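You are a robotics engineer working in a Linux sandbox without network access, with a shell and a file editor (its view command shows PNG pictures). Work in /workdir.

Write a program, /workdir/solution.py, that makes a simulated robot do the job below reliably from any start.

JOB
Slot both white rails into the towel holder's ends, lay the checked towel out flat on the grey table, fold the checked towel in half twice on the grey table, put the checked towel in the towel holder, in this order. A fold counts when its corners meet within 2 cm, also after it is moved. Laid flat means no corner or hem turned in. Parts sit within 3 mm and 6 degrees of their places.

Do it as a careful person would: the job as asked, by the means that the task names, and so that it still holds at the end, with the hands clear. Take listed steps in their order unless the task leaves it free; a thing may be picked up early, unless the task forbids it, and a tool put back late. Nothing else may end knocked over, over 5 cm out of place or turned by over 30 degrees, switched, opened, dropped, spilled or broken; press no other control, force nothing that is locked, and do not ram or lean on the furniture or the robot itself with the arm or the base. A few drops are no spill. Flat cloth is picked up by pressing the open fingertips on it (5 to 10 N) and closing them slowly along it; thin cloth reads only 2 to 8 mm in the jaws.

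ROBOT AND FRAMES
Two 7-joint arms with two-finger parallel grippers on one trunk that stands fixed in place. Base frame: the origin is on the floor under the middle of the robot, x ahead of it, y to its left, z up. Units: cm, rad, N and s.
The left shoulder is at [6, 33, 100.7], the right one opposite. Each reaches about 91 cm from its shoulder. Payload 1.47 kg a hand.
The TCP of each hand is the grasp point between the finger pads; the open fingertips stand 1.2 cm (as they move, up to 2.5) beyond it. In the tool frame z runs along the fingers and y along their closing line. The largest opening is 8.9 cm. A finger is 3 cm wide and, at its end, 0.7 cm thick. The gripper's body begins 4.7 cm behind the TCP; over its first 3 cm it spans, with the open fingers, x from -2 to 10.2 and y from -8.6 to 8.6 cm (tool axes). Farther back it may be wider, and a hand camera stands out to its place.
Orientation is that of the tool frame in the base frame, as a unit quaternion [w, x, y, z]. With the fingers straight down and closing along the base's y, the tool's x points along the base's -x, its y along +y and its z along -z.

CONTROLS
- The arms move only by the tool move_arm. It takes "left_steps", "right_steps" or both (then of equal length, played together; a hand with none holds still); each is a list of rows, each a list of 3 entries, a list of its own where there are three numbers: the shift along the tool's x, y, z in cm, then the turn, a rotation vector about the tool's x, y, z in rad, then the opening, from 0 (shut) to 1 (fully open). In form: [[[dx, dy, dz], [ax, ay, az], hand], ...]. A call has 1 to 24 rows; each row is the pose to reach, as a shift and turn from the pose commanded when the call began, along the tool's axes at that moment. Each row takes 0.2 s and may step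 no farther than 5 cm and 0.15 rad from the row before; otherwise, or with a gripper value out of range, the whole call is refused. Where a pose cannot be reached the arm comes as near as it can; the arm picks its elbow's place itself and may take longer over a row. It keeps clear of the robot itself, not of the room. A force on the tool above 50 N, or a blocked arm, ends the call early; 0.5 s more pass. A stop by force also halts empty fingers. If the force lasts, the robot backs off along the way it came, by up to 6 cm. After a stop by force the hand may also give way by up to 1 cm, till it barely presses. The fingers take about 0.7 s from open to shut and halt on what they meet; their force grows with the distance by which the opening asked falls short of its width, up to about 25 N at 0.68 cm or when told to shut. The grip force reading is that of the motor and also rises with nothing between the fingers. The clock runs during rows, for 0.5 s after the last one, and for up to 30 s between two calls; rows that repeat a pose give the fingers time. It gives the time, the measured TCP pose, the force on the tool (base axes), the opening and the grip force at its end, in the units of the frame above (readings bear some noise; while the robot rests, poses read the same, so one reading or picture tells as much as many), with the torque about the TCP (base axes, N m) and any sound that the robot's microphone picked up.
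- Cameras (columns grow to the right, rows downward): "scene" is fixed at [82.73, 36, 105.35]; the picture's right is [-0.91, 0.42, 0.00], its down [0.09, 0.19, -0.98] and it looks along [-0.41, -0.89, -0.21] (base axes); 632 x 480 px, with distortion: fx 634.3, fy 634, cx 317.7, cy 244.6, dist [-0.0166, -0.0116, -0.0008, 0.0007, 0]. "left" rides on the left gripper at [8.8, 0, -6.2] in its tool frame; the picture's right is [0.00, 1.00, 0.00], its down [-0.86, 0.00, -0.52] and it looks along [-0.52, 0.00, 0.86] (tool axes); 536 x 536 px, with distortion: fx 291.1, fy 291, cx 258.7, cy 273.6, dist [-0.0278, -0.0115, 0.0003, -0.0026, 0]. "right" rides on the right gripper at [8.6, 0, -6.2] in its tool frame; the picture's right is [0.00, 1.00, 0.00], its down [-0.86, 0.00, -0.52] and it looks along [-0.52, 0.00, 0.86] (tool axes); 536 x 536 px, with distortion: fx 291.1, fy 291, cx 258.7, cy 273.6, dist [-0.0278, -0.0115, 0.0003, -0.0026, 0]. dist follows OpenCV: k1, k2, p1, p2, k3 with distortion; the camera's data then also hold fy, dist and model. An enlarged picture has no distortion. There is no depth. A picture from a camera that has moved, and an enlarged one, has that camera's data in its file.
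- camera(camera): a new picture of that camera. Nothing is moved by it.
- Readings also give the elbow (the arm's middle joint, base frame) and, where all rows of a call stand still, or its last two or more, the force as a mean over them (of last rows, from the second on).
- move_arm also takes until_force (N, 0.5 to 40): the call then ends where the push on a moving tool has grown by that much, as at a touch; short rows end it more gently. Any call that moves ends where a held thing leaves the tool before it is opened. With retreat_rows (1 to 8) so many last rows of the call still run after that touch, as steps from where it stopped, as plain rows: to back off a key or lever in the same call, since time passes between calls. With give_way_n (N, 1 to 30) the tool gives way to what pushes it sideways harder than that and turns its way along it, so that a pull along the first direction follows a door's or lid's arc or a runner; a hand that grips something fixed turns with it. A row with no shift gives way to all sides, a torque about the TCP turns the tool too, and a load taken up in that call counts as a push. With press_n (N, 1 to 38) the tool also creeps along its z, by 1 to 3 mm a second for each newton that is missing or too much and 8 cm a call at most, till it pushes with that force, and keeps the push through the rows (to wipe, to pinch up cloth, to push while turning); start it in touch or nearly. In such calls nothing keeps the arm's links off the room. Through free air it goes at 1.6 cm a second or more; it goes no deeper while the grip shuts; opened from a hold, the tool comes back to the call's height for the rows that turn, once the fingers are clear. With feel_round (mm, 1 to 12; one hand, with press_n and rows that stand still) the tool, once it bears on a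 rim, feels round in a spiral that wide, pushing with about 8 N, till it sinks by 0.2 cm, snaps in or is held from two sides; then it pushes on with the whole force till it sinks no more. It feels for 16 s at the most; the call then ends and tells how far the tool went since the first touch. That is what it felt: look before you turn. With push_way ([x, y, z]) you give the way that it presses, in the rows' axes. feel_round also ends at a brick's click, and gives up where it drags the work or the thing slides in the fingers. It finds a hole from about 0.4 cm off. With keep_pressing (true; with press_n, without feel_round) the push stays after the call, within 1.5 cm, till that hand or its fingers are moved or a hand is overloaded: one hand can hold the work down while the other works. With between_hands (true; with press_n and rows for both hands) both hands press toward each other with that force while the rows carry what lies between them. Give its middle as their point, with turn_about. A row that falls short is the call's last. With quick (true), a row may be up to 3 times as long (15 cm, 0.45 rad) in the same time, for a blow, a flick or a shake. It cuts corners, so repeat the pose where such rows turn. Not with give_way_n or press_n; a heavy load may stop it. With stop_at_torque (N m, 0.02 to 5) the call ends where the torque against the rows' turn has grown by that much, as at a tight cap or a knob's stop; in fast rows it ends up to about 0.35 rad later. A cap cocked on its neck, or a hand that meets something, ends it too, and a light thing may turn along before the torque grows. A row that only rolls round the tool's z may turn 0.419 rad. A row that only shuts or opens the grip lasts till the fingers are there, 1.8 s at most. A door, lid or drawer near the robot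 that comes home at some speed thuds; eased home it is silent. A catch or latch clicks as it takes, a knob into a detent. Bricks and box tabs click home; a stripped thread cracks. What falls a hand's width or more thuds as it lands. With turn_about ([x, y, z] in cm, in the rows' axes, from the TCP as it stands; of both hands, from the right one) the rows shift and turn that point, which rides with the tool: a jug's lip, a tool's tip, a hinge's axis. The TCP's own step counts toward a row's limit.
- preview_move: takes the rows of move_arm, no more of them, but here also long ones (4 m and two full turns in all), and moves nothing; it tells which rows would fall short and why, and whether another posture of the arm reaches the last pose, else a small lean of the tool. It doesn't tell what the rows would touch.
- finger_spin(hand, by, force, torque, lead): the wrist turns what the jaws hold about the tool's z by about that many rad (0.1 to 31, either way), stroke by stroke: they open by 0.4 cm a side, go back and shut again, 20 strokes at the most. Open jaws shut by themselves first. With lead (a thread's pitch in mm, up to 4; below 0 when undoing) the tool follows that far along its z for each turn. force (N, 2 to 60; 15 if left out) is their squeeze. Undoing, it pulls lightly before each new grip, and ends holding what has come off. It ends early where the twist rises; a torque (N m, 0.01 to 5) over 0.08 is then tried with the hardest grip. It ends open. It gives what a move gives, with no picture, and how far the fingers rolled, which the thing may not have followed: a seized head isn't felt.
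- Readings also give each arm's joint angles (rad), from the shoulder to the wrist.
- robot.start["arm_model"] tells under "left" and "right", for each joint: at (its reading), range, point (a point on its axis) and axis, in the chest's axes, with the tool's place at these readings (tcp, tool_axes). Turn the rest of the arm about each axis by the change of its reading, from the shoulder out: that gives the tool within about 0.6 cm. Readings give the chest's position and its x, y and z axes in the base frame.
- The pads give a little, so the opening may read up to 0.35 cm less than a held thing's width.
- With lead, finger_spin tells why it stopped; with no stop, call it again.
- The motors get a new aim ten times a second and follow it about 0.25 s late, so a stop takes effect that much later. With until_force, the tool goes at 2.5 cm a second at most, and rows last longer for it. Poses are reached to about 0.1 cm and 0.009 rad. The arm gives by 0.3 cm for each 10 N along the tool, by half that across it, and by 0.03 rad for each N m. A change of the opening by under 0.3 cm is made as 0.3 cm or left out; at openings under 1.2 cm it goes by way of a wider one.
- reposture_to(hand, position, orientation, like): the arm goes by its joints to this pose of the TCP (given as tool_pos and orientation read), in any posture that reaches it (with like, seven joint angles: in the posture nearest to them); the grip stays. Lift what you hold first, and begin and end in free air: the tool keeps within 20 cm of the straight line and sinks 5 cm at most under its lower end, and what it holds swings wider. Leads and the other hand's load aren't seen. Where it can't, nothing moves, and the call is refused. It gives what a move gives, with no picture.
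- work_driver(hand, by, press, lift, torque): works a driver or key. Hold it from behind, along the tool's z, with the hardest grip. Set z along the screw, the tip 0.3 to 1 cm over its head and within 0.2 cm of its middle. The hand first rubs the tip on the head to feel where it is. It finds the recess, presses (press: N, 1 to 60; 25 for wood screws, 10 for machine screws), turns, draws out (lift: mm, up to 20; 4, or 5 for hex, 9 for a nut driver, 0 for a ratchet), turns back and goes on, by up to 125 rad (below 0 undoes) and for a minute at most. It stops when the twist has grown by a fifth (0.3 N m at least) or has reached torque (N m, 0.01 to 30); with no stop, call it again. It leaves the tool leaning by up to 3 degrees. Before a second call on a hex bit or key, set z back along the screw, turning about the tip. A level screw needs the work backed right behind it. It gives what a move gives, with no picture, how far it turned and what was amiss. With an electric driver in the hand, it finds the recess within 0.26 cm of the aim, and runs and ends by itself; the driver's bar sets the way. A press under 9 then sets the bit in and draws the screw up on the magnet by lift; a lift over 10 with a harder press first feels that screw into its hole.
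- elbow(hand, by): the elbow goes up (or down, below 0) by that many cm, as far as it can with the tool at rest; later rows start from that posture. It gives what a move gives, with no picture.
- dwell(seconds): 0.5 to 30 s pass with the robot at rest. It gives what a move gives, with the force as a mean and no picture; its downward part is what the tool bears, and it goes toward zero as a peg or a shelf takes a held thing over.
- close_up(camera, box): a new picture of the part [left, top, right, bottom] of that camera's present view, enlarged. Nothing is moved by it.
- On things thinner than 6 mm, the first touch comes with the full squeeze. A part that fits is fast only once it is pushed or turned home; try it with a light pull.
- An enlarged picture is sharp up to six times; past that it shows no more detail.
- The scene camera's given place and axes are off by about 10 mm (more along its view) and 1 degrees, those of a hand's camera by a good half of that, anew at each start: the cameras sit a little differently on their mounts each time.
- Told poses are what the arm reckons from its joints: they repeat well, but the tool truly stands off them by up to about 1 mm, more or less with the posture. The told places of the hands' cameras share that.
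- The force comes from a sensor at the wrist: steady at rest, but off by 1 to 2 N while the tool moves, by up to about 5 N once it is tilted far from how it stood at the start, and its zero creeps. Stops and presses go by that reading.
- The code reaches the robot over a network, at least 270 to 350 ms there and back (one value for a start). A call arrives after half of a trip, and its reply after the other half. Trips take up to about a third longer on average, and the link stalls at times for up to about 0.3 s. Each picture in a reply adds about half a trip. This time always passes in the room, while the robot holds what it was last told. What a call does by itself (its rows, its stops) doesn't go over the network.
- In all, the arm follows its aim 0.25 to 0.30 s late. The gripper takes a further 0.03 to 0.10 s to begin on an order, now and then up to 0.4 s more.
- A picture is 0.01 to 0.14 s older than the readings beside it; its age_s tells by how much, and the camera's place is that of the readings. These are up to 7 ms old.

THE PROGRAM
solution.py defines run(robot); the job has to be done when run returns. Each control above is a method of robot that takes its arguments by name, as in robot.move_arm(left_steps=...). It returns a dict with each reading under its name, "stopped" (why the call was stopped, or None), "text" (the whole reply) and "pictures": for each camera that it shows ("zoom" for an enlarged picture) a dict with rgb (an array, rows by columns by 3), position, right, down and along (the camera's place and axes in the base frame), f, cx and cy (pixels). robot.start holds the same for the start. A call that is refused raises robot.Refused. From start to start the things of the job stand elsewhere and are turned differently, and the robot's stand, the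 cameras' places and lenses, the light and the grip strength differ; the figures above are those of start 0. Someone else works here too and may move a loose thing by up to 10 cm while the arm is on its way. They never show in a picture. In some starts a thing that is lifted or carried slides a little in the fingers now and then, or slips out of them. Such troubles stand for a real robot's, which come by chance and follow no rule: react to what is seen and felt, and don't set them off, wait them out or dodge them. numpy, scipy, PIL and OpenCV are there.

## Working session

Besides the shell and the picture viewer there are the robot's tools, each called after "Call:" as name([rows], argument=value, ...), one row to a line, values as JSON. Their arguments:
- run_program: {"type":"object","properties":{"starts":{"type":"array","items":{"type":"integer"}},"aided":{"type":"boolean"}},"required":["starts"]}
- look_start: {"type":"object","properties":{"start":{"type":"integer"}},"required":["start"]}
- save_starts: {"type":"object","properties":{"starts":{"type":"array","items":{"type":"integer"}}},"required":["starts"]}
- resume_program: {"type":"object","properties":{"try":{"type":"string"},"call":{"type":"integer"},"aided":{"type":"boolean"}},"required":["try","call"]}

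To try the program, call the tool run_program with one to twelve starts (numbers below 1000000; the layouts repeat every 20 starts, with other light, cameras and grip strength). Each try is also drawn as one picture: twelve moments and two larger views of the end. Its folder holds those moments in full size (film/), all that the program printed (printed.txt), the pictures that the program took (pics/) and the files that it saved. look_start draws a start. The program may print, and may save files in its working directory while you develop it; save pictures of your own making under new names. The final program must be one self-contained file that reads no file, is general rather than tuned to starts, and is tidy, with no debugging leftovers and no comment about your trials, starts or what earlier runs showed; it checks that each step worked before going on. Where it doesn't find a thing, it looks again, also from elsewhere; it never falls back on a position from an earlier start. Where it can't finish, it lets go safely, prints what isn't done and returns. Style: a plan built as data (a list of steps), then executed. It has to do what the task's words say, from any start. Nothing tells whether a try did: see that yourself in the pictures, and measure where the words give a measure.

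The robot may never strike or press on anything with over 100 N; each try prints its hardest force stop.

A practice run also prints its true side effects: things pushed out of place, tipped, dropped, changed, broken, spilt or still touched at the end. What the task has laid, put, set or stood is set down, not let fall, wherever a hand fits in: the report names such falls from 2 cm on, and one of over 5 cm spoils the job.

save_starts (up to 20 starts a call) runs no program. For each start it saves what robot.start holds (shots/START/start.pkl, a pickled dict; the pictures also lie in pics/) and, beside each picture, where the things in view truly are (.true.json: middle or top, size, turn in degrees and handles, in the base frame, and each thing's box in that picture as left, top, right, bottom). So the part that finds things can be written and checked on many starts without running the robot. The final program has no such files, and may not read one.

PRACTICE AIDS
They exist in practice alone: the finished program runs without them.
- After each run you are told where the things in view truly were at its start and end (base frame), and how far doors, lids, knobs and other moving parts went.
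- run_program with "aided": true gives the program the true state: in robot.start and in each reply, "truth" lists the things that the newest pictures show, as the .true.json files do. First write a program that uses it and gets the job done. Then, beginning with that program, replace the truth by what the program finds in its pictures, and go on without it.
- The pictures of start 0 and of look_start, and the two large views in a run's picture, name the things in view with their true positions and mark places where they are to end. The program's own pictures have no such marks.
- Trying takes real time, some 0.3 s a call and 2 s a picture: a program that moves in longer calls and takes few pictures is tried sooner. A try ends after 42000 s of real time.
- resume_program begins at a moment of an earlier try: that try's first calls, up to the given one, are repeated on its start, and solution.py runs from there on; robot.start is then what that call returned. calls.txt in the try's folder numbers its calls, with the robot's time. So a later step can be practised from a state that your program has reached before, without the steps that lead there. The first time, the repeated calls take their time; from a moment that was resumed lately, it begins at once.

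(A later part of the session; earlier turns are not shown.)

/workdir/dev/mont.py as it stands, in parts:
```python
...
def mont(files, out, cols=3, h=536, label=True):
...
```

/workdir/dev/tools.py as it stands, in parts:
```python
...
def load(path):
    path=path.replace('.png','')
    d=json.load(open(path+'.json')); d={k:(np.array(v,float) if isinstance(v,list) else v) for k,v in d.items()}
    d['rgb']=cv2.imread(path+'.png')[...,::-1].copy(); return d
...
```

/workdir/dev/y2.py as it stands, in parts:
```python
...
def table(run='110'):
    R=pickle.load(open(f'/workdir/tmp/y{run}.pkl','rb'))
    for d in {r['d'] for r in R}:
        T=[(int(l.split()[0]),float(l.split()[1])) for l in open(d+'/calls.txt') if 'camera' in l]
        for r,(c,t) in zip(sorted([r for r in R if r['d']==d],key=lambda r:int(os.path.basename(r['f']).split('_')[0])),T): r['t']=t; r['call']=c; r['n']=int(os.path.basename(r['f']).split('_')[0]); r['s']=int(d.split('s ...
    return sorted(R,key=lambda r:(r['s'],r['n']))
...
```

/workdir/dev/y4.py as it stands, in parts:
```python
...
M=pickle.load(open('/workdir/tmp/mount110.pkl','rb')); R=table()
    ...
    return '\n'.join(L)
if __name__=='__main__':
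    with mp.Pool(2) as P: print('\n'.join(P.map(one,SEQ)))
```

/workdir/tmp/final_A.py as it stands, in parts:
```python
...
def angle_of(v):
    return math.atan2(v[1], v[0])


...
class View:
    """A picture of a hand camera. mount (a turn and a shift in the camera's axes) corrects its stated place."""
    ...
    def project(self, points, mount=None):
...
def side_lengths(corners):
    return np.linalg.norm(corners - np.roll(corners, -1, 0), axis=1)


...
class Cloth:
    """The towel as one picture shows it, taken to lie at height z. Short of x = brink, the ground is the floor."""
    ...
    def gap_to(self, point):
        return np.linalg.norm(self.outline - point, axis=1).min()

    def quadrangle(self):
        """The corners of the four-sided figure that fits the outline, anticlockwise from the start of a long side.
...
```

View /workdir/tmp/m.png

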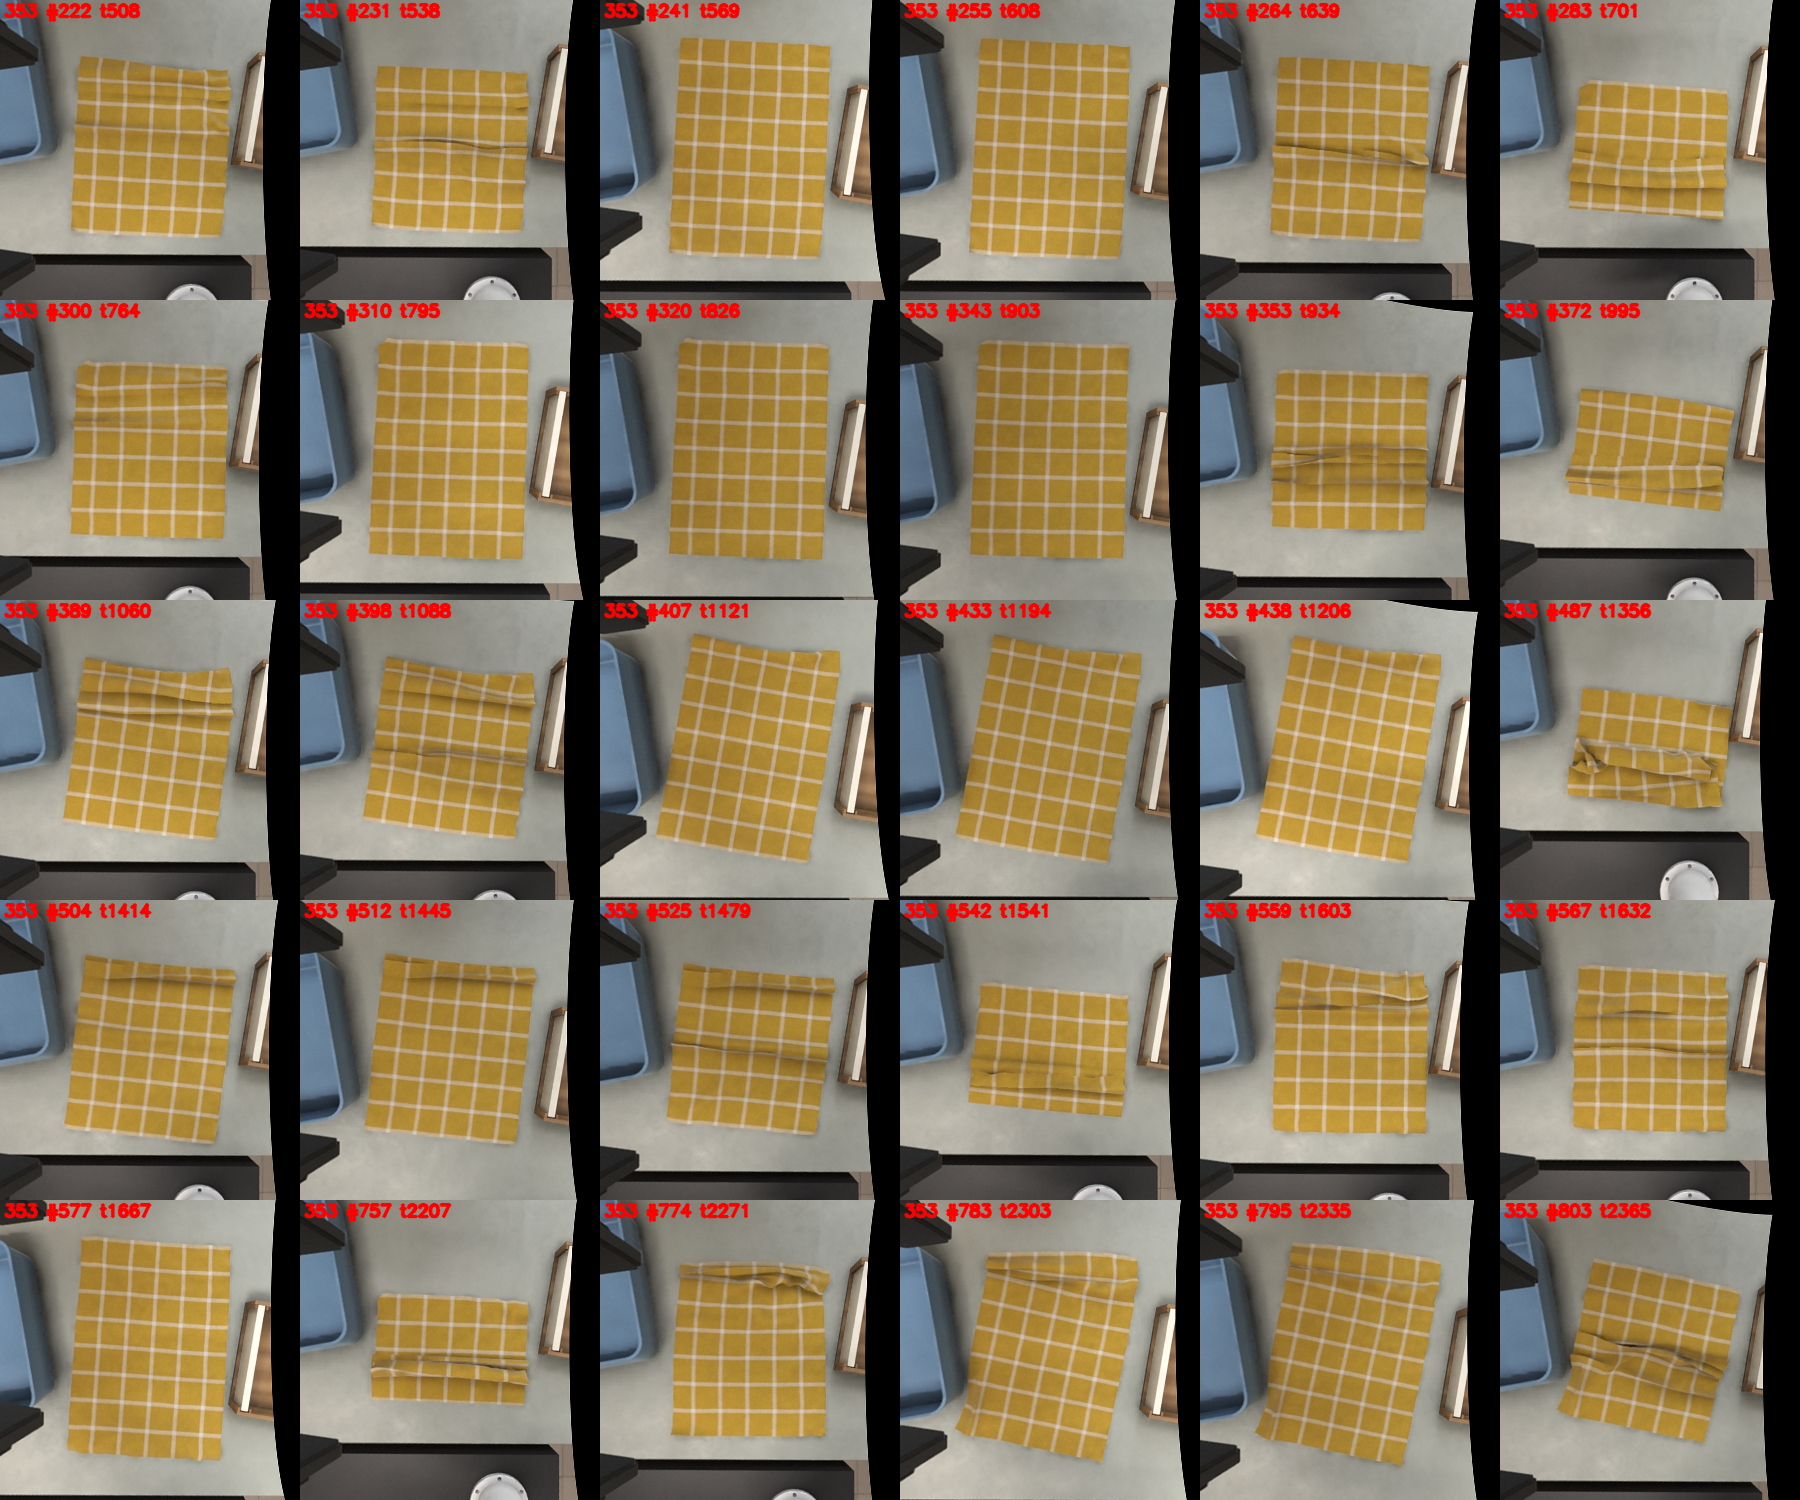

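```bash
cd /workdir/dev; cat > y5.py <<'E'
from y4 import *
S.log=lambda *a:None
def cl(r,z=74.2): return S.Cloth(S.View(load(r['f']),M[r['s']]),r['centre'],15,z)
def zoom(r,c,half=4.5,px=150,z=74.2,tag=''):
    p=load(r['f']); v=S.View(p,M[r['s']])
    g=np.linspace(half,-half,px); X,Y=np.meshgrid(g,g,indexing='ij')
    uv=v.project(np.stack([c[0]+X,c[1]+Y,0*X+z],-1).reshape(-1,3)).reshape(px,px,2).astype(np.float32)
    im=cv2.remap(np.ascontiguousarray(p['rgb'][...,::-1]),uv[...,0],uv[...,1],cv2.INTER_CUBIC)
    cv2.putText(im,tag,(2,12),0,.42,(0,0,255),1,cv2.LINE_AA); return im
def order(q):
    m=q.mean(0); return q[np.argsort([(-S.angle_of(x-m)+math.pi/2)%(2*math.pi) for x in q])]
def info(r):
    c=cl(r); q,st=c.quadrangle(); L=S.side_lengths(q)
    ok=st<S.BLUNT and (abs(L-[47.35,33.2]*2)<[.65,.9]*2).all()
    return f"{r['s']} #{r['n']} t{r['t']:.0f} {'FLAT' if ok else '    '} {L.round(1)} stray {st:.2f} FL FR NR NL {np.round([c.gap_to(x) for x in order(q)],1)}"
if __name__=='__main__':
    if len(sys.argv)==1:
        with mp.Pool(2) as P: print('\n'.join(P.map(info,[r for r in R if r['area']>1460 and not r['cut']])))
    else:
        ims=[]
        for a in sys.argv[1:]:
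            s,ns=a.split(':')
            for n in ns.split(','):
                r=[r for r in R if r['s']==int(s) and r['n']==int(n)][0]; c=cl(r)
                ims+=[zoom(r,x,tag=f"{s} #{n} {c.gap_to(x):.2f}") for x in order(c.quadrangle()[0])]
        mont(ims,'/workdir/tmp/m.png',12,150)
E
python3 y5.py; python3 y5.py 353:241,255,310,320,343,577 349:626,648,678 358:522,537,557 359:918,927,947 352:619,628,637,647,713,735 355:224,335,345,356,413,422,437
```

```text
348 #186 t419 FLAT [47.6 33.2 47.3 33.5] stray 0.41 FL FR NR NL [0.2 0.4 0.4 0.4]
349 #169 t374      [46.5 33.6 47.2 33.4] stray 0.66 FL FR NR NL [0.5 0.7 0.4 0.1]
349 #178 t401 FLAT [47.8 33.5 47.5 33.3] stray 0.40 FL FR NR NL [0.3 0.3 0.4 0.2]
349 #356 t903      [46.3 33.4 45.8 33.4] stray 0.93 FL FR NR NL [0.3 0.5 0.1 0.3]
349 #373 t959 FLAT [47.9 33.2 47.5 33.5] stray 0.40 FL FR NR NL [0.2 0.4 0.1 0.3]
349 #609 t1652      [45.7 33.6 45.7 33.3] stray 0.74 FL FR NR NL [0.2 0.5 0.6 0.4]
349 #626 t1709 FLAT [47.8 33.3 47.5 33.5] stray 0.54 FL FR NR NL [0.5 0.5 0.5 0.4]
350 #530 t1117      [45.8 33.2 46.9 33.3] stray 0.66 FL FR NR NL [0.3 0.7 0.5 0.5]
350 #540 t1148 FLAT [47.  33.1 47.4 33.3] stray 0.58 FL FR NR NL [0.1 0.5 0.4 0.6]
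350 #715 t1675      [46.2 33.3 46.2 33.3] stray 0.75 FL FR NR NL [0.5 0.2 0.1 0.8]
350 #724 t1704      [43.3 33.3 43.9 33.7] stray 0.68 FL FR NR NL [0.6 0.7 0.7 0.4]
350 #734 t1734 FLAT [47.1 33.1 47.7 33.6] stray 0.47 FL FR NR NL [0.5 0.4 0.1 0.4]
350 #924 t2310      [46.4 33.1 47.2 33.5] stray 0.55 FL FR NR NL [0.5 0.4 0.4 0.4]
350 #934 t2341 FLAT [47.2 33.  47.7 33.5] stray 0.41 FL FR NR NL [0.2 0.1 0.3 0.3]
351 #452 t1236      [47.  33.5 46.6 32.8] stray 1.09 FL FR NR NL [0.1 0.7 0.6 0.3]
351 #454 t1238      [47.  33.5 46.6 32.8] stray 1.07 FL FR NR NL [0.2 0.6 0.6 0.3]
351 #464 t1263      [46.9 33.4 47.4 33.3] stray 0.77 FL FR NR NL [0.2 0.8 0.5 0.3]
351 #543 t1518 FLAT [47.2 33.4 47.4 33.2] stray 0.44 FL FR NR NL [0.4 0.1 0.4 0.4]
351 #555 t1546      [47.  33.5 47.5 33.3] stray 1.26 FL FR NR NL [0.3 0.  1.3 0.3]
351 #781 t2238 FLAT [47.2 33.5 47.4 32.9] stray 0.60 FL FR NR NL [0.5 0.2 0.5 0.6]
352 #164 t370      [46.5 33.3 47.3 33. ] stray 0.73 FL FR NR NL [0.4 0.7 0.5 0.4]
352 #174 t400 FLAT [47.2 33.5 47.4 32.8] stray 0.36 FL FR NR NL [0.3 0.3 0.3 0.3]
352 #619 t1732      [46.6 33.5 45.9 32.9] stray 1.69 FL FR NR NL [0.6 1.7 0.5 0.7]
352 #628 t1761      [47.6 33.6 46.6 32.6] stray 1.45 FL FR NR NL [0.4 1.5 0.6 0.6]
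352 #637 t1790      [47.5 33.6 46.4 32.6] stray 1.43 FL FR NR NL [0.4 1.4 0.5 0.5]
352 #647 t1816      [47.5 33.5 46.7 32.8] stray 1.49 FL FR NR NL [0.4 1.5 0.6 0.6]
352 #694 t1975      [44.6 33.8 42.4 32.8] stray 1.46 FL FR NR NL [1.1 0.2 1.5 0.6]
352 #713 t2038      [45.9 33.6 46.4 33.2] stray 1.44 FL FR NR NL [0.7 0.5 1.4 0.5]
352 #735 t2110      [47.3 33.6 47.1 33.4] stray 1.45 FL FR NR NL [0.6 0.3 1.5 0.4]
352 #782 t2267      [46.9 33.8 44.4 32.7] stray 2.22 FL FR NR NL [1.2 2.2 0.5 1.1]
352 #791 t2297      [47.8 34.1 46.7 32.4] stray 1.63 FL FR NR NL [0.5 1.6 0.5 1.1]
352 #800 t2328      [47.9 34.1 46.8 32.4] stray 1.58 FL FR NR NL [0.5 1.6 0.5 1.2]
352 #821 t2395      [47.8 33.8 46.6 33.1] stray 1.68 FL FR NR NL [0.5 1.7 0.3 1.3]
353 #241 t569      [47.6 33.2 47.  33.3] stray 0.81 FL FR NR NL [0.3 0.3 0.8 0.4]
353 #255 t608      [47.6 33.2 47.  33.3] stray 0.75 FL FR NR NL [0.3 0.3 0.8 0.5]
353 #310 t795      [47.4 33.7 47.5 33. ] stray 1.27 FL FR NR NL [1.3 0.3 0.4 0.2]
353 #320 t826      [47.5 33.7 47.4 33. ] stray 0.81 FL FR NR NL [0.8 0.3 0.4 0.3]
353 #343 t903      [47.6 33.7 47.1 33.1] stray 0.80 FL FR NR NL [0.8 0.1 0.3 0.3]
353 #407 t1121      [44.7 33.7 46.3 33.3] stray 1.07 FL FR NR NL [0.2 0.6 0.7 0.1]
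353 #433 t1194      [45.  33.8 46.3 33.3] stray 0.86 FL FR NR NL [0.1 0.5 0.5 0.4]
353 #438 t1206      [45.  33.7 46.4 33.3] stray 0.73 FL FR NR NL [0.2 0.4 0.5 0.4]
353 #577 t1667 FLAT [47.6 33.7 47.  33. ] stray 0.63 FL FR NR NL [0.1 0.2 0.4 0.6]
353 #862 t2586 FLAT [47.4 33.7 47.6 33.1] stray 0.56 FL FR NR NL [0.6 0.4 0.4 0.1]
353 #875 t2626 FLAT [47.3 33.7 47.6 33.1] stray 0.52 FL FR NR NL [0.5 0.3 0.4 0.1]
354 #182 t416 FLAT [47.6 33.2 47.5 33.4] stray 0.44 FL FR NR NL [0.4 0.4 0.4 0.3]
355 #179 t393      [43.9 33.7 47.2 32.7] stray 1.92 FL FR NR NL [1.9 1.1 0.2 0.6]
355 #189 t423      [45.2 33.7 48.1 32.6] stray 2.39 FL FR NR NL [2.4 0.9 0.2 0.6]
355 #199 t452      [45.6 33.7 48.  32.6] stray 2.43 FL FR NR NL [2.4 0.8 0.2 0.5]
355 #224 t516      [46.3 33.4 47.9 33.2] stray 2.06 FL FR NR NL [2.1 0.6 0.3 0.4]
355 #335 t867      [47.3 33.2 47.  32.9] stray 1.44 FL FR NR NL [0.5 1.4 0.3 0.3]
355 #345 t897      [47.3 33.2 47.  33. ] stray 1.41 FL FR NR NL [0.4 1.4 0.3 0.3]
355 #356 t922      [47.3 33.3 47.  33. ] stray 1.43 FL FR NR NL [0.5 1.4 0.3 0.3]
355 #403 t1080      [46.2 33.7 45.5 33.1] stray 1.42 FL FR NR NL [1.3 0.2 1.4 0.7]
355 #413 t1111      [47.4 33.6 47.3 32.9] stray 1.46 FL FR NR NL [0.3 0.3 1.5 0.6]
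355 #422 t1142      [47.5 33.6 47.3 33. ] stray 1.40 FL FR NR NL [0.3 0.3 1.4 0.5]
355 #437 t1186 FLAT [47.4 33.6 47.4 33.2] stray 0.48 FL FR NR NL [0.3 0.2 0.5 0.5]
356 #326 t831      [46.6 33.3 46.8 32.5] stray 0.86 FL FR NR NL [0.9 0.4 0.2 0.4]
356 #336 t861 FLAT [47.1 33.1 47.3 33. ] stray 0.64 FL FR NR NL [0.6 0.3 0.3 0.4]
357 #198 t436      [46.9 33.5 46.3 33.1] stray 0.39 FL FR NR NL [0.2 0.4 0.2 0.4]
357 #208 t464 FLAT [47.3 33.5 47.5 33. ] stray 0.35 FL FR NR NL [0.  0.4 0.3 0.3]
358 #217 t485 FLAT [47.1 33.4 47.3 33. ] stray 0.41 FL FR NR NL [0.4 0.1 0.4 0.4]
358 #513 t1371      [46.9 33.6 47.3 32.8] stray 1.52 FL FR NR NL [0.4 0.6 1.5 0.3]
358 #522 t1404      [47.  33.7 47.5 32.7] stray 1.54 FL FR NR NL [0.5 0.4 1.5 0.4]
358 #537 t1448 FLAT [46.9 33.8 47.8 32.9] stray 0.49 FL FR NR NL [0.5 0.5 0.4 0.4]
359 #229 t495      [46.5 33.6 46.2 32.9] stray 1.98 FL FR NR NL [2.  0.7 0.3 0.5]
359 #239 t525      [46.7 33.7 47.4 32.7] stray 1.49 FL FR NR NL [1.5 0.7 0.4 0.5]
359 #249 t557      [46.9 33.6 47.4 32.8] stray 1.11 FL FR NR NL [1.1 0.6 0.4 0.5]
359 #263 t594 FLAT [47.3 33.5 47.2 33.1] stray 0.48 FL FR NR NL [0.3 0.5 0.4 0.4]
359 #567 t1507      [46.6 33.5 46.6 32.9] stray 0.84 FL FR NR NL [0.4 0.8 0.5 0.4]
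359 #577 t1536 FLAT [47.6 33.4 47.5 33.1] stray 0.61 FL FR NR NL [0.1 0.6 0.5 0.4]
359 #763 t2062      [45.5 33.6 45.6 33. ] stray 0.73 FL FR NR NL [0.1 0.3 0.5 0.7]
359 #772 t2093      [43.3 33.6 43.8 33.4] stray 0.75 FL FR NR NL [0.4 0.5 0.6 0.8]
359 #782 t2123 FLAT [47.4 33.5 47.5 33.1] stray 0.61 FL FR NR NL [0.3 0.5 0.4 0.6]
359 #918 t2511      [46.5 33.4 46.  32.8] stray 0.81 FL FR NR NL [0.6 0.8 0.2 0.4]
359 #927 t2541 FLAT [47.6 33.2 47.3 33. ] stray 0.48 FL FR NR NL [0.2 0.5 0.3 0.4]
```

View /workdir/tmp/m.png

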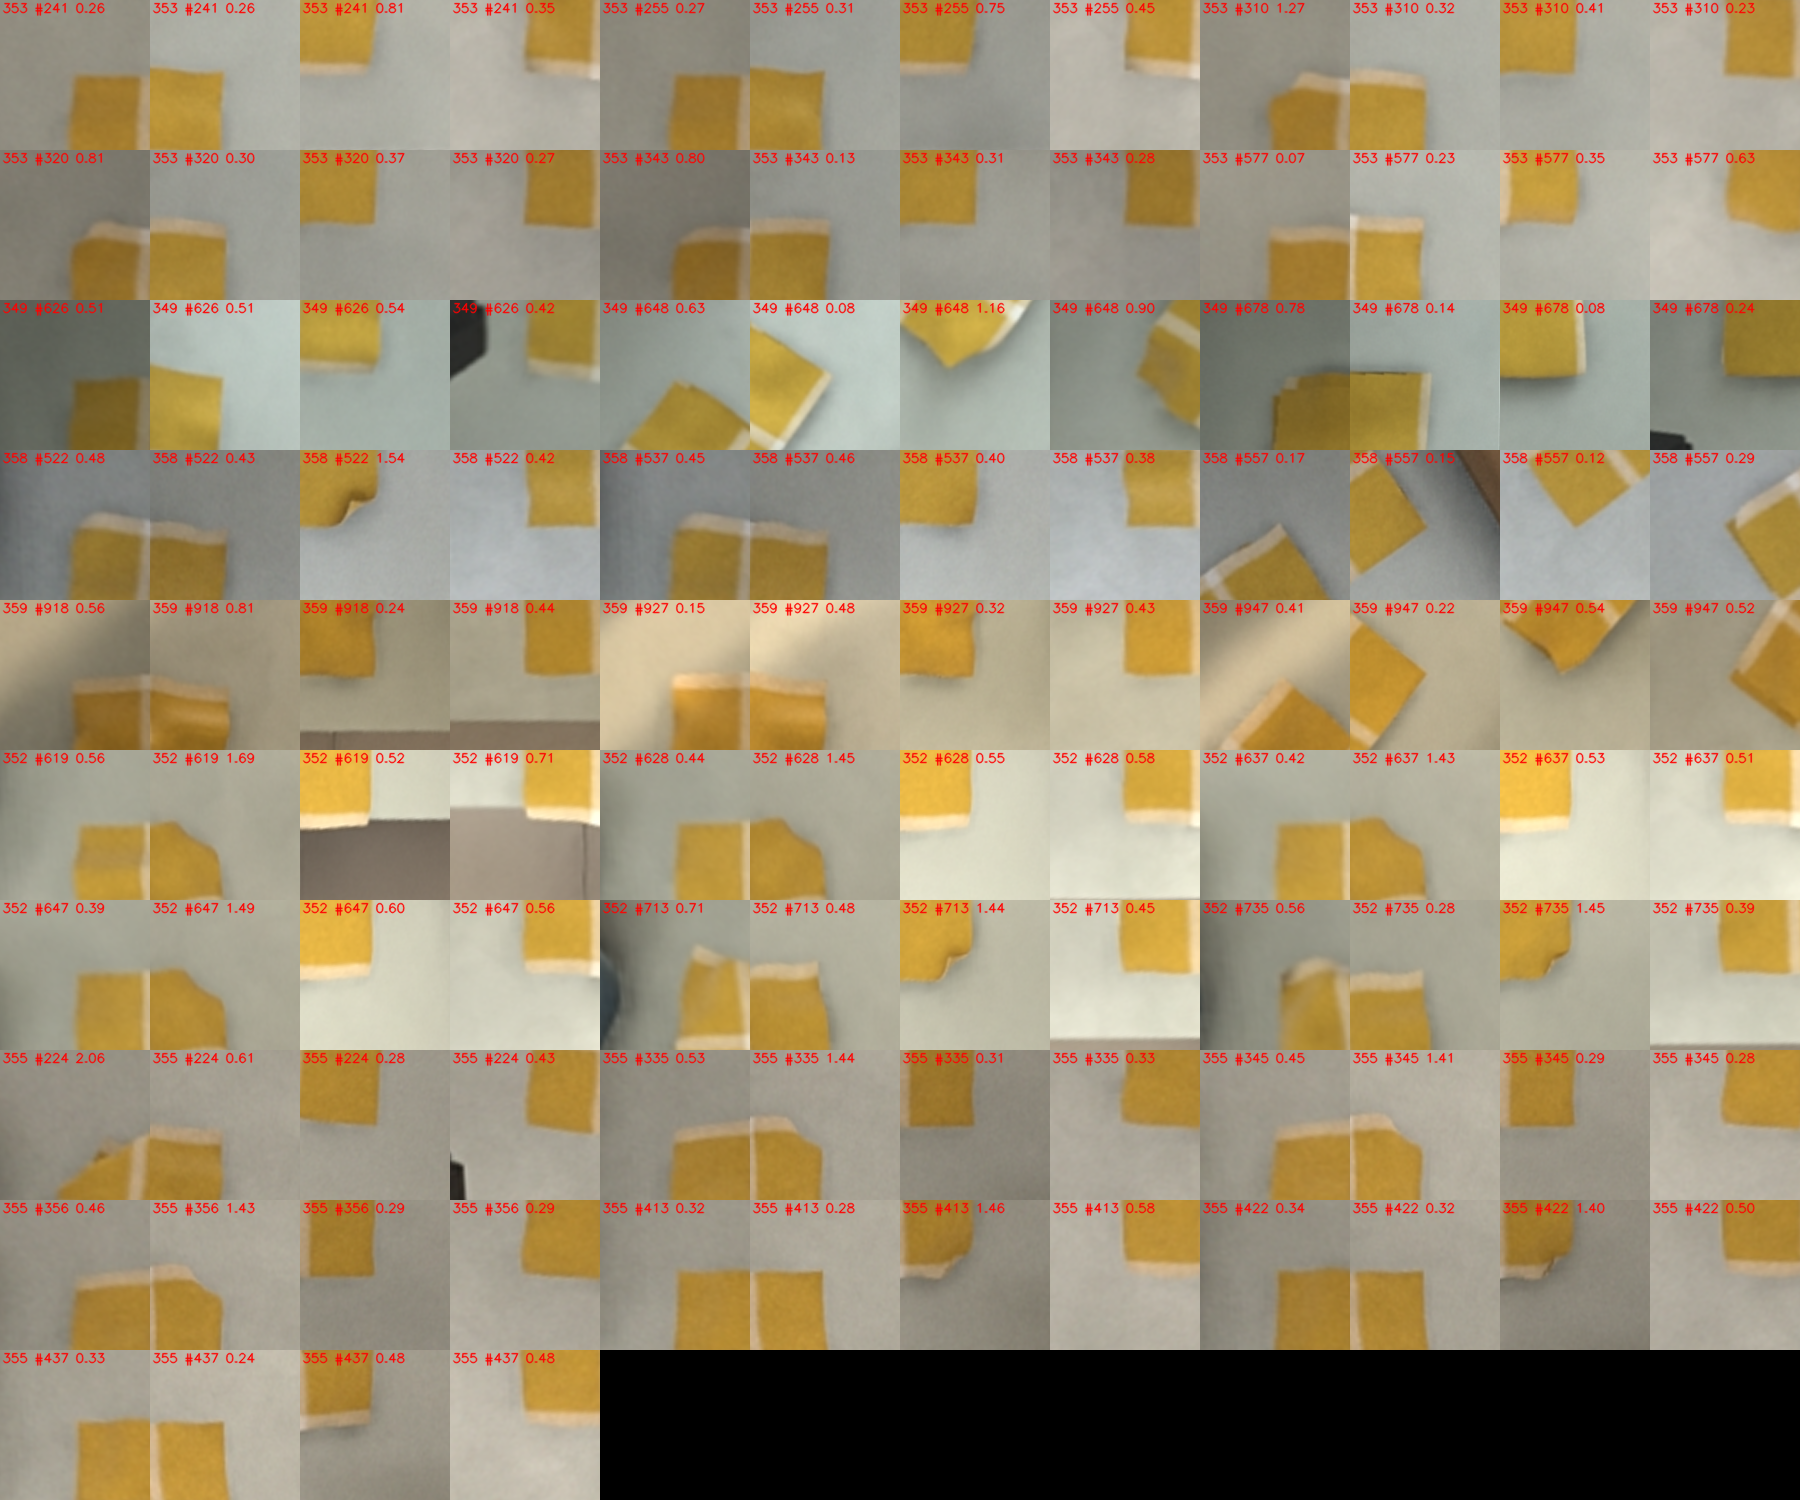

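```bash
cd /workdir/dev; python3 - <<'E'
from y2 import *
R=table()
sel=[r for r in R if (r['s']==351 and 290<r['t']<1140) or (r['s']==356 and 300<r['t']<770) or (r['s']==353 and 180<r['t']<300)]
print(len(sel))
ims=[]
for r in sel:
    im=cv2.imread(r['f']); im=np.ascontiguousarray(np.rot90(im,-1)); im=cv2.resize(im,(260,260),interpolation=cv2.INTER_AREA); cv2.putText(im,f"{r['s']} #{r['n']} t{r['t']:.0f}",(4,16),0,.5,(0,0,255),2,cv2.LINE_AA); ims.append(im)
mont(ims,'/workdir/tmp/m.png',7,260)
E
cd ..; grep -n "def examine_rail" -A175 src/40_rails.py | cut -d- -f2- | sed -n 14,190p | cut -c1-170; sed -n 1,24p src/40_rails.py
```

```text
39
        """Comes onto the rail from 4.5 cm away and shuts the jaws on it."""
        arms = self.arms
        arms.go({hand: hand_for(held, rail, 4.5, width + 2.6)})
        if not arms.go({hand: hand_for(held, rail)}, until_force=6):
            raise Trouble("the fingers met something on their way to the rail")
        arms.go({hand: arms.shifted(hand, 0, gap=0)})
        if abs(arms.width(hand) - width) > 0.35:
            raise Trouble("the rail is not in the jaws")
        arms.holding = {hand}

    def draw_from_wall(self, rail, inward):
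        """Presses the shut fingertips on a rail, and slides it so far toward the holder's middle."""
        arms, yaw = self.arms, closing_yaw("right", rail.centre, inward)
        top = rail.to_world(BOX_CORNERS * RAIL_SIZE)[:, 2].max()
        arms.go({"right": fingertips_at("right", at_height(rail.centre, RIM_Z + 3), yaw, 0.0)}, rest=1)
        arms.go({"right": fingertips_at("right", at_height(rail.centre, top - 0.3), yaw, 0.0)}, until_force=3)
        pos, axes = arms.pos("right"), arms.axes("right")
        arms.play([{"right": (pos + share * inward, axes, 0.0)} for share in [0, 0, 0, *np.linspace(0, 1, 12)]], press_n=5)
        arms.go({"right": arms.shifted("right", np.array([0, 0, 5]))})

    def pick_rail(self, yaw):
        """Takes up the first loose rail by its faces, with one end under the camera."""
        rail = self.examine_rail(yaw)
        upright = rail.axes[2, 2] > 0.7
        self.held, width = (BY_FACES, RAIL_SIZE[1]) if upright else (BY_EDGES, RAIL_SIZE[2])
        _, aside, height = self.holder.to_local(hand_for(self.held, rail).pos)
        if width / 2 + FINGER_ROOM > HOLDER_SIZE[1] / 2 - abs(aside) > 0 and height < HOLDER_SIZE[2]:
            self.draw_from_wall(rail, (math.copysign(3.6, aside) - aside) * self.holder.axes[:, 1])
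            raise Trouble("the rail lay too near the holder's wall")
        self.arms.go({"right": hand_for(self.held, rail, 10, FULL_GAP)}, rest=1)
        bodies = [replace(rail, play=ON_TABLE if upright else FALLEN)] + self.loose[1:] + [self.holder]
        bodies, _, shares = fit_bodies([self.eye.snap()], bodies, self.eye.mount)
        log("near", shares, rail.to_local(bodies[0].centre), self.holder.to_local(bodies[-1].centre))
        if shares[0] < 0.4 or np.linalg.norm(bodies[0].centre - rail.centre) > 1.2:
            raise Trouble("the rail is no longer where it was")
        self.grip("right", self.held, rail, width)
        self.lift_clear()
        if not upright:
            self.turn_upright()

    def turn_upright(self):
        """Passes a rail that is held by its edges to the left hand, and takes it back by its faces."""
        arms = self.arms
        level = replace(BY_FACES, centre=HANDOVER_SPOT, axes=level_axes(-PI / 2))
        rolled = level.moved([0, 0, 0, HANDOVER_ROLL, 0, 0])
        arms.go({"right": replace(arms.here("right"), pos=at_height(arms.pos("right"), HANDOVER_SPOT[2]))},
                {"right": hand_for(BY_EDGES, rolled), "left": hand_for(BY_FAR_END, rolled, 14)}, step=3)
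        self.grip("left", BY_FAR_END, rolled, RAIL_SIZE[1])
        arms.go({"right": hand_for(BY_EDGES, rolled, gap=7)}, {"right": hand_for(BY_EDGES, rolled, 9)})
        arms.go({"right": hand_for(BY_FACES, level, 12), "left": hand_for(BY_FAR_END, level)})
        self.grip("right", BY_FACES, level, RAIL_SIZE[1])
        self.held = BY_FACES
        arms.go({"left": hand_for(BY_FAR_END, level, gap=4)}, {"left": hand_for(BY_FAR_END, level, 9)},
                {"left": PARKED["left"]})

    def rail_in_hand(self):
        axes = self.arms.axes("right")
        return replace(self.held, centre=self.arms.pos("right") + axes @ self.held.centre, axes=axes @ self.held.axes)

    def lift_clear(self):
        """Lifts the rail straight up till it is clear of the holder's rim."""
        lowest = self.rail_in_hand().to_world(BOX_CORNERS * RAIL_SIZE)[:, 2].min()
        rise = np.array([0, 0, max(0.0, RIM_Z + CARRY_CLEARANCE - lowest)])
        self.arms.go({"right": self.arms.shifted("right", rise)}, step=1.2)

    def over_slot(self, slot, height, short=0.0, tilt=0.0, inward=0.0, swing=0.0):
        """The move that has the rail's end under the camera so high above the rim and so far short of home.

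        slot names the holder's end and the wall that the camera is over. tilt raises the rail's other end and
        swing moves it aside.
        """
        end, side = slot
        axes = self.holder.axes @ level_axes(swing - side * PI / 2) @ Rotation.from_euler("y", tilt).as_matrix()
        corner = self.holder.to_world([end * (SLOT_OFFSET - inward), side * (short - RAIL_SIZE[0] / 2),
                                       HOLDER_SIZE[2] + height])
        rail = replace(self.held, centre=corner - axes @ (RAIL_SIZE * [0.5, 0, -0.5]), axes=axes)
        return {"right": hand_for(self.held, rail)}

    def carry(self, slot):
        """Brings the rail along the holder, and then turns it across, beside its slot."""
        spot = self.holder.to_world([slot[0] * (SLOT_OFFSET - SIGHT_INWARD), 0, 0])
        lengthwise = self.holder.axes[:, 0] * self.holder.axes[:, 0].dot(spot - self.rail_in_hand().centre)
        self.arms.go({"right": self.arms.shifted("right", lengthwise)},
                     self.over_slot(slot, CARRY_CLEARANCE, SIGHT_SHORT, inward=SIGHT_INWARD), step=2)

    def measure(self):
        """Sees in one picture how the rail sits in the jaws and where the holder is; gives how far the rail slid."""
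        if self.arms.width("right") < RAIL_SIZE[1] / 2:
            raise Slipped("the rail has left the jaws")
        expected, views, mount = self.rail_in_hand(), [self.eye.snap()], self.eye.mount
        rail, holder = fit_bodies(views, [expected, holder_at(self.holder.centre, self.holder.angle)], mount, reaches=(40, 20, 10))[0]
        (rail, holder), _, shares = fit_bodies(views, [rail, replace(holder, play=CLOSE_BY)], mount, reaches=(5, 2, 2))
        log("held", shares, expected.to_local(rail.centre), np.degrees(Rotation.from_matrix(expected.axes.T @ rail.axes).as_rotvec()), self.holder.to_local(holder.centre)
        if min(shares) < 0.4:
            raise Trouble("the rail and its slot could not be made out")
        axes, ends = self.arms.axes("right"), RAIL_SIZE * [[0.5, 0, 0], [-0.5, 0, 0]]
        self.holder = holder
        self.held = replace(rail, centre=(rail.centre - self.arms.pos("right")) @ axes, axes=axes.T @ rail.axes)
        if self.held.to_local([[1.5, 0, 2.5], [-1.5, 0, 2.5]])[:, 2].min() < -RAIL_SIZE[2] / 2 - 0.1:
            raise Trouble("the rail sits too deep in the jaws")
        return np.linalg.norm(rail.to_world(ends) - expected.to_world(ends), axis=1).max()

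    def sight(self, slot):
        """Holds the rail just over the rim beside its slot till it is seen to sit still in the jaws.

        The camera stays inside the wall, whose outer face would mirror the table when seen at a glancing angle.
        """
        for _ in range(4):
            self.arms.go(self.over_slot(slot, SIGHT_HEIGHT, SIGHT_SHORT, inward=SIGHT_INWARD), step=1.5, rest=2)
            if self.measure() < 0.7:
                return
            self.lift_clear()
        raise Trouble("the rail keeps sliding in the jaws")

    def push_home(self, slot, swing):
        """Dips one end of the rail into its slot, sets it against the wall, levels it and lowers it.

        Tells whether it went all the way down.
        """
        arms = self.arms

        def pose(*arguments):
            return self.over_slot(slot, *arguments, swing=swing)

        arms.go(pose(0.45, 0.3, ENTRY_TILT), step=1, rest=1)
        arms.go(pose(0.45, 0.3, ENTRY_TILT), rest=1)
        levelled = pose(-1.1, -END_PLAY / 2)
        arms.go(pose(-0.65, 0.3, ENTRY_TILT), pose(-0.65, -END_PLAY / 2, ENTRY_TILT), levelled,
                step=0.15, until_force=5)
        log("in", swing, arms.pos("right") - levelled["right"].pos, arms.force("right"), arms.readings["right_torque"])
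        if arms.pos("right")[2] < levelled["right"].pos[2] + 0.5:
            arms.go(pose(-1.5), pose(FLOOR_Z - RIM_Z - 0.8), step=0.3, until_force=7)
        log("home", arms.pos("right") - pose(FLOOR_Z - RIM_Z)["right"].pos, arms.force("right"))
        return arms.pos("right")[2] < pose(FLOOR_Z - RIM_Z)["right"].pos[2] + 0.45

    def stand_back(self):
        """Stands the held rail lengthwise in the holder, away from the other loose one."""
        aside = sum(-math.copysign(4.0, self.holder.to_local(other.centre)[1]) for other in self.loose[1:])
        angle = nearest_turn(self.holder.angle, easy_yaw("right", self.holder.centre) + PI)
        spot = self.holder.to_world([0, aside, 0])
        self.lift_clear()
        self.arms.go({"right": hand_for(self.held, rail_at(spot, angle, RIM_Z + CARRY_CLEARANCE))}, step=2)
        self.arms.go({"right": hand_for(self.held, rail_at(spot, angle, FLOOR_Z - 1))}, step=0.4, until_force=6)

    def insert(self, slot):
        """Tries the rail in its slot, each time measured afresh and swung a little differently."""
        self.carry(slot)
        for swing in ENTRY_SWINGS:
            self.sight(slot)
            if self.push_home(slot, swing):
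                return
            self.lift_clear()
        raise Trouble("the rail does not go into its slot")

    def slot_rail(self):
        """Slots a loose rail; if it will not go in, it is stood back in the holder."""
        arms = self.arms
        if not self.loose:
            raise Trouble("no loose rail is in sight")
        end, side, yaw = self.choose_way()
        try:
            self.pick_rail(yaw)
            self.insert((end, side))
# ---------------------------------------------------------------- slotting the rails

ENTRY_TILT = 0.047
ENTRY_SWINGS = (0.0, 0.009, -0.009)
CARRY_CLEARANCE, FINGER_ROOM = 2.0, 4.4
SIGHT_HEIGHT, SIGHT_SHORT, SIGHT_INWARD = 0.8, 1.8, 3.8
END_PLAY = (HOLDER_SIZE[1] - 2 * BOARD - RAIL_SIZE[0]) / 2
SEARCH_SPOTS = [(50, -48), (50, -15), (45, -70), (70, -40), (50, 10)]
HANDOVER_SPOT, HANDOVER_ROLL = np.array([44.0, -4.0, 94.0]), -0.62


def rail_held(point, turn=(0, 0, 0)):
    """A rail in the axes of a hand that grips this point of it, turned so from straight onto its top edge."""
    tool = Rotation.from_euler("zyx", turn).as_matrix() @ np.diag([1.0, -1.0, -1.0])
    return replace(rail_at((0, 0), 0), centre=-np.asarray(point, float) @ tool, axes=tool.T, play=IN_JAWS)


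BY_FACES = rail_held([3, 0, 1.1])
BY_EDGES = rail_held([3, -1.65, 0], (0, 0, PI / 2))
BY_FAR_END = rail_held([-8, 0, 1.3], (PI, -0.5, 0))


def hand_for(held, rail, back=0.0, gap=None):
    """The hand's pose that has the rail as held, or so far back from that."""
```

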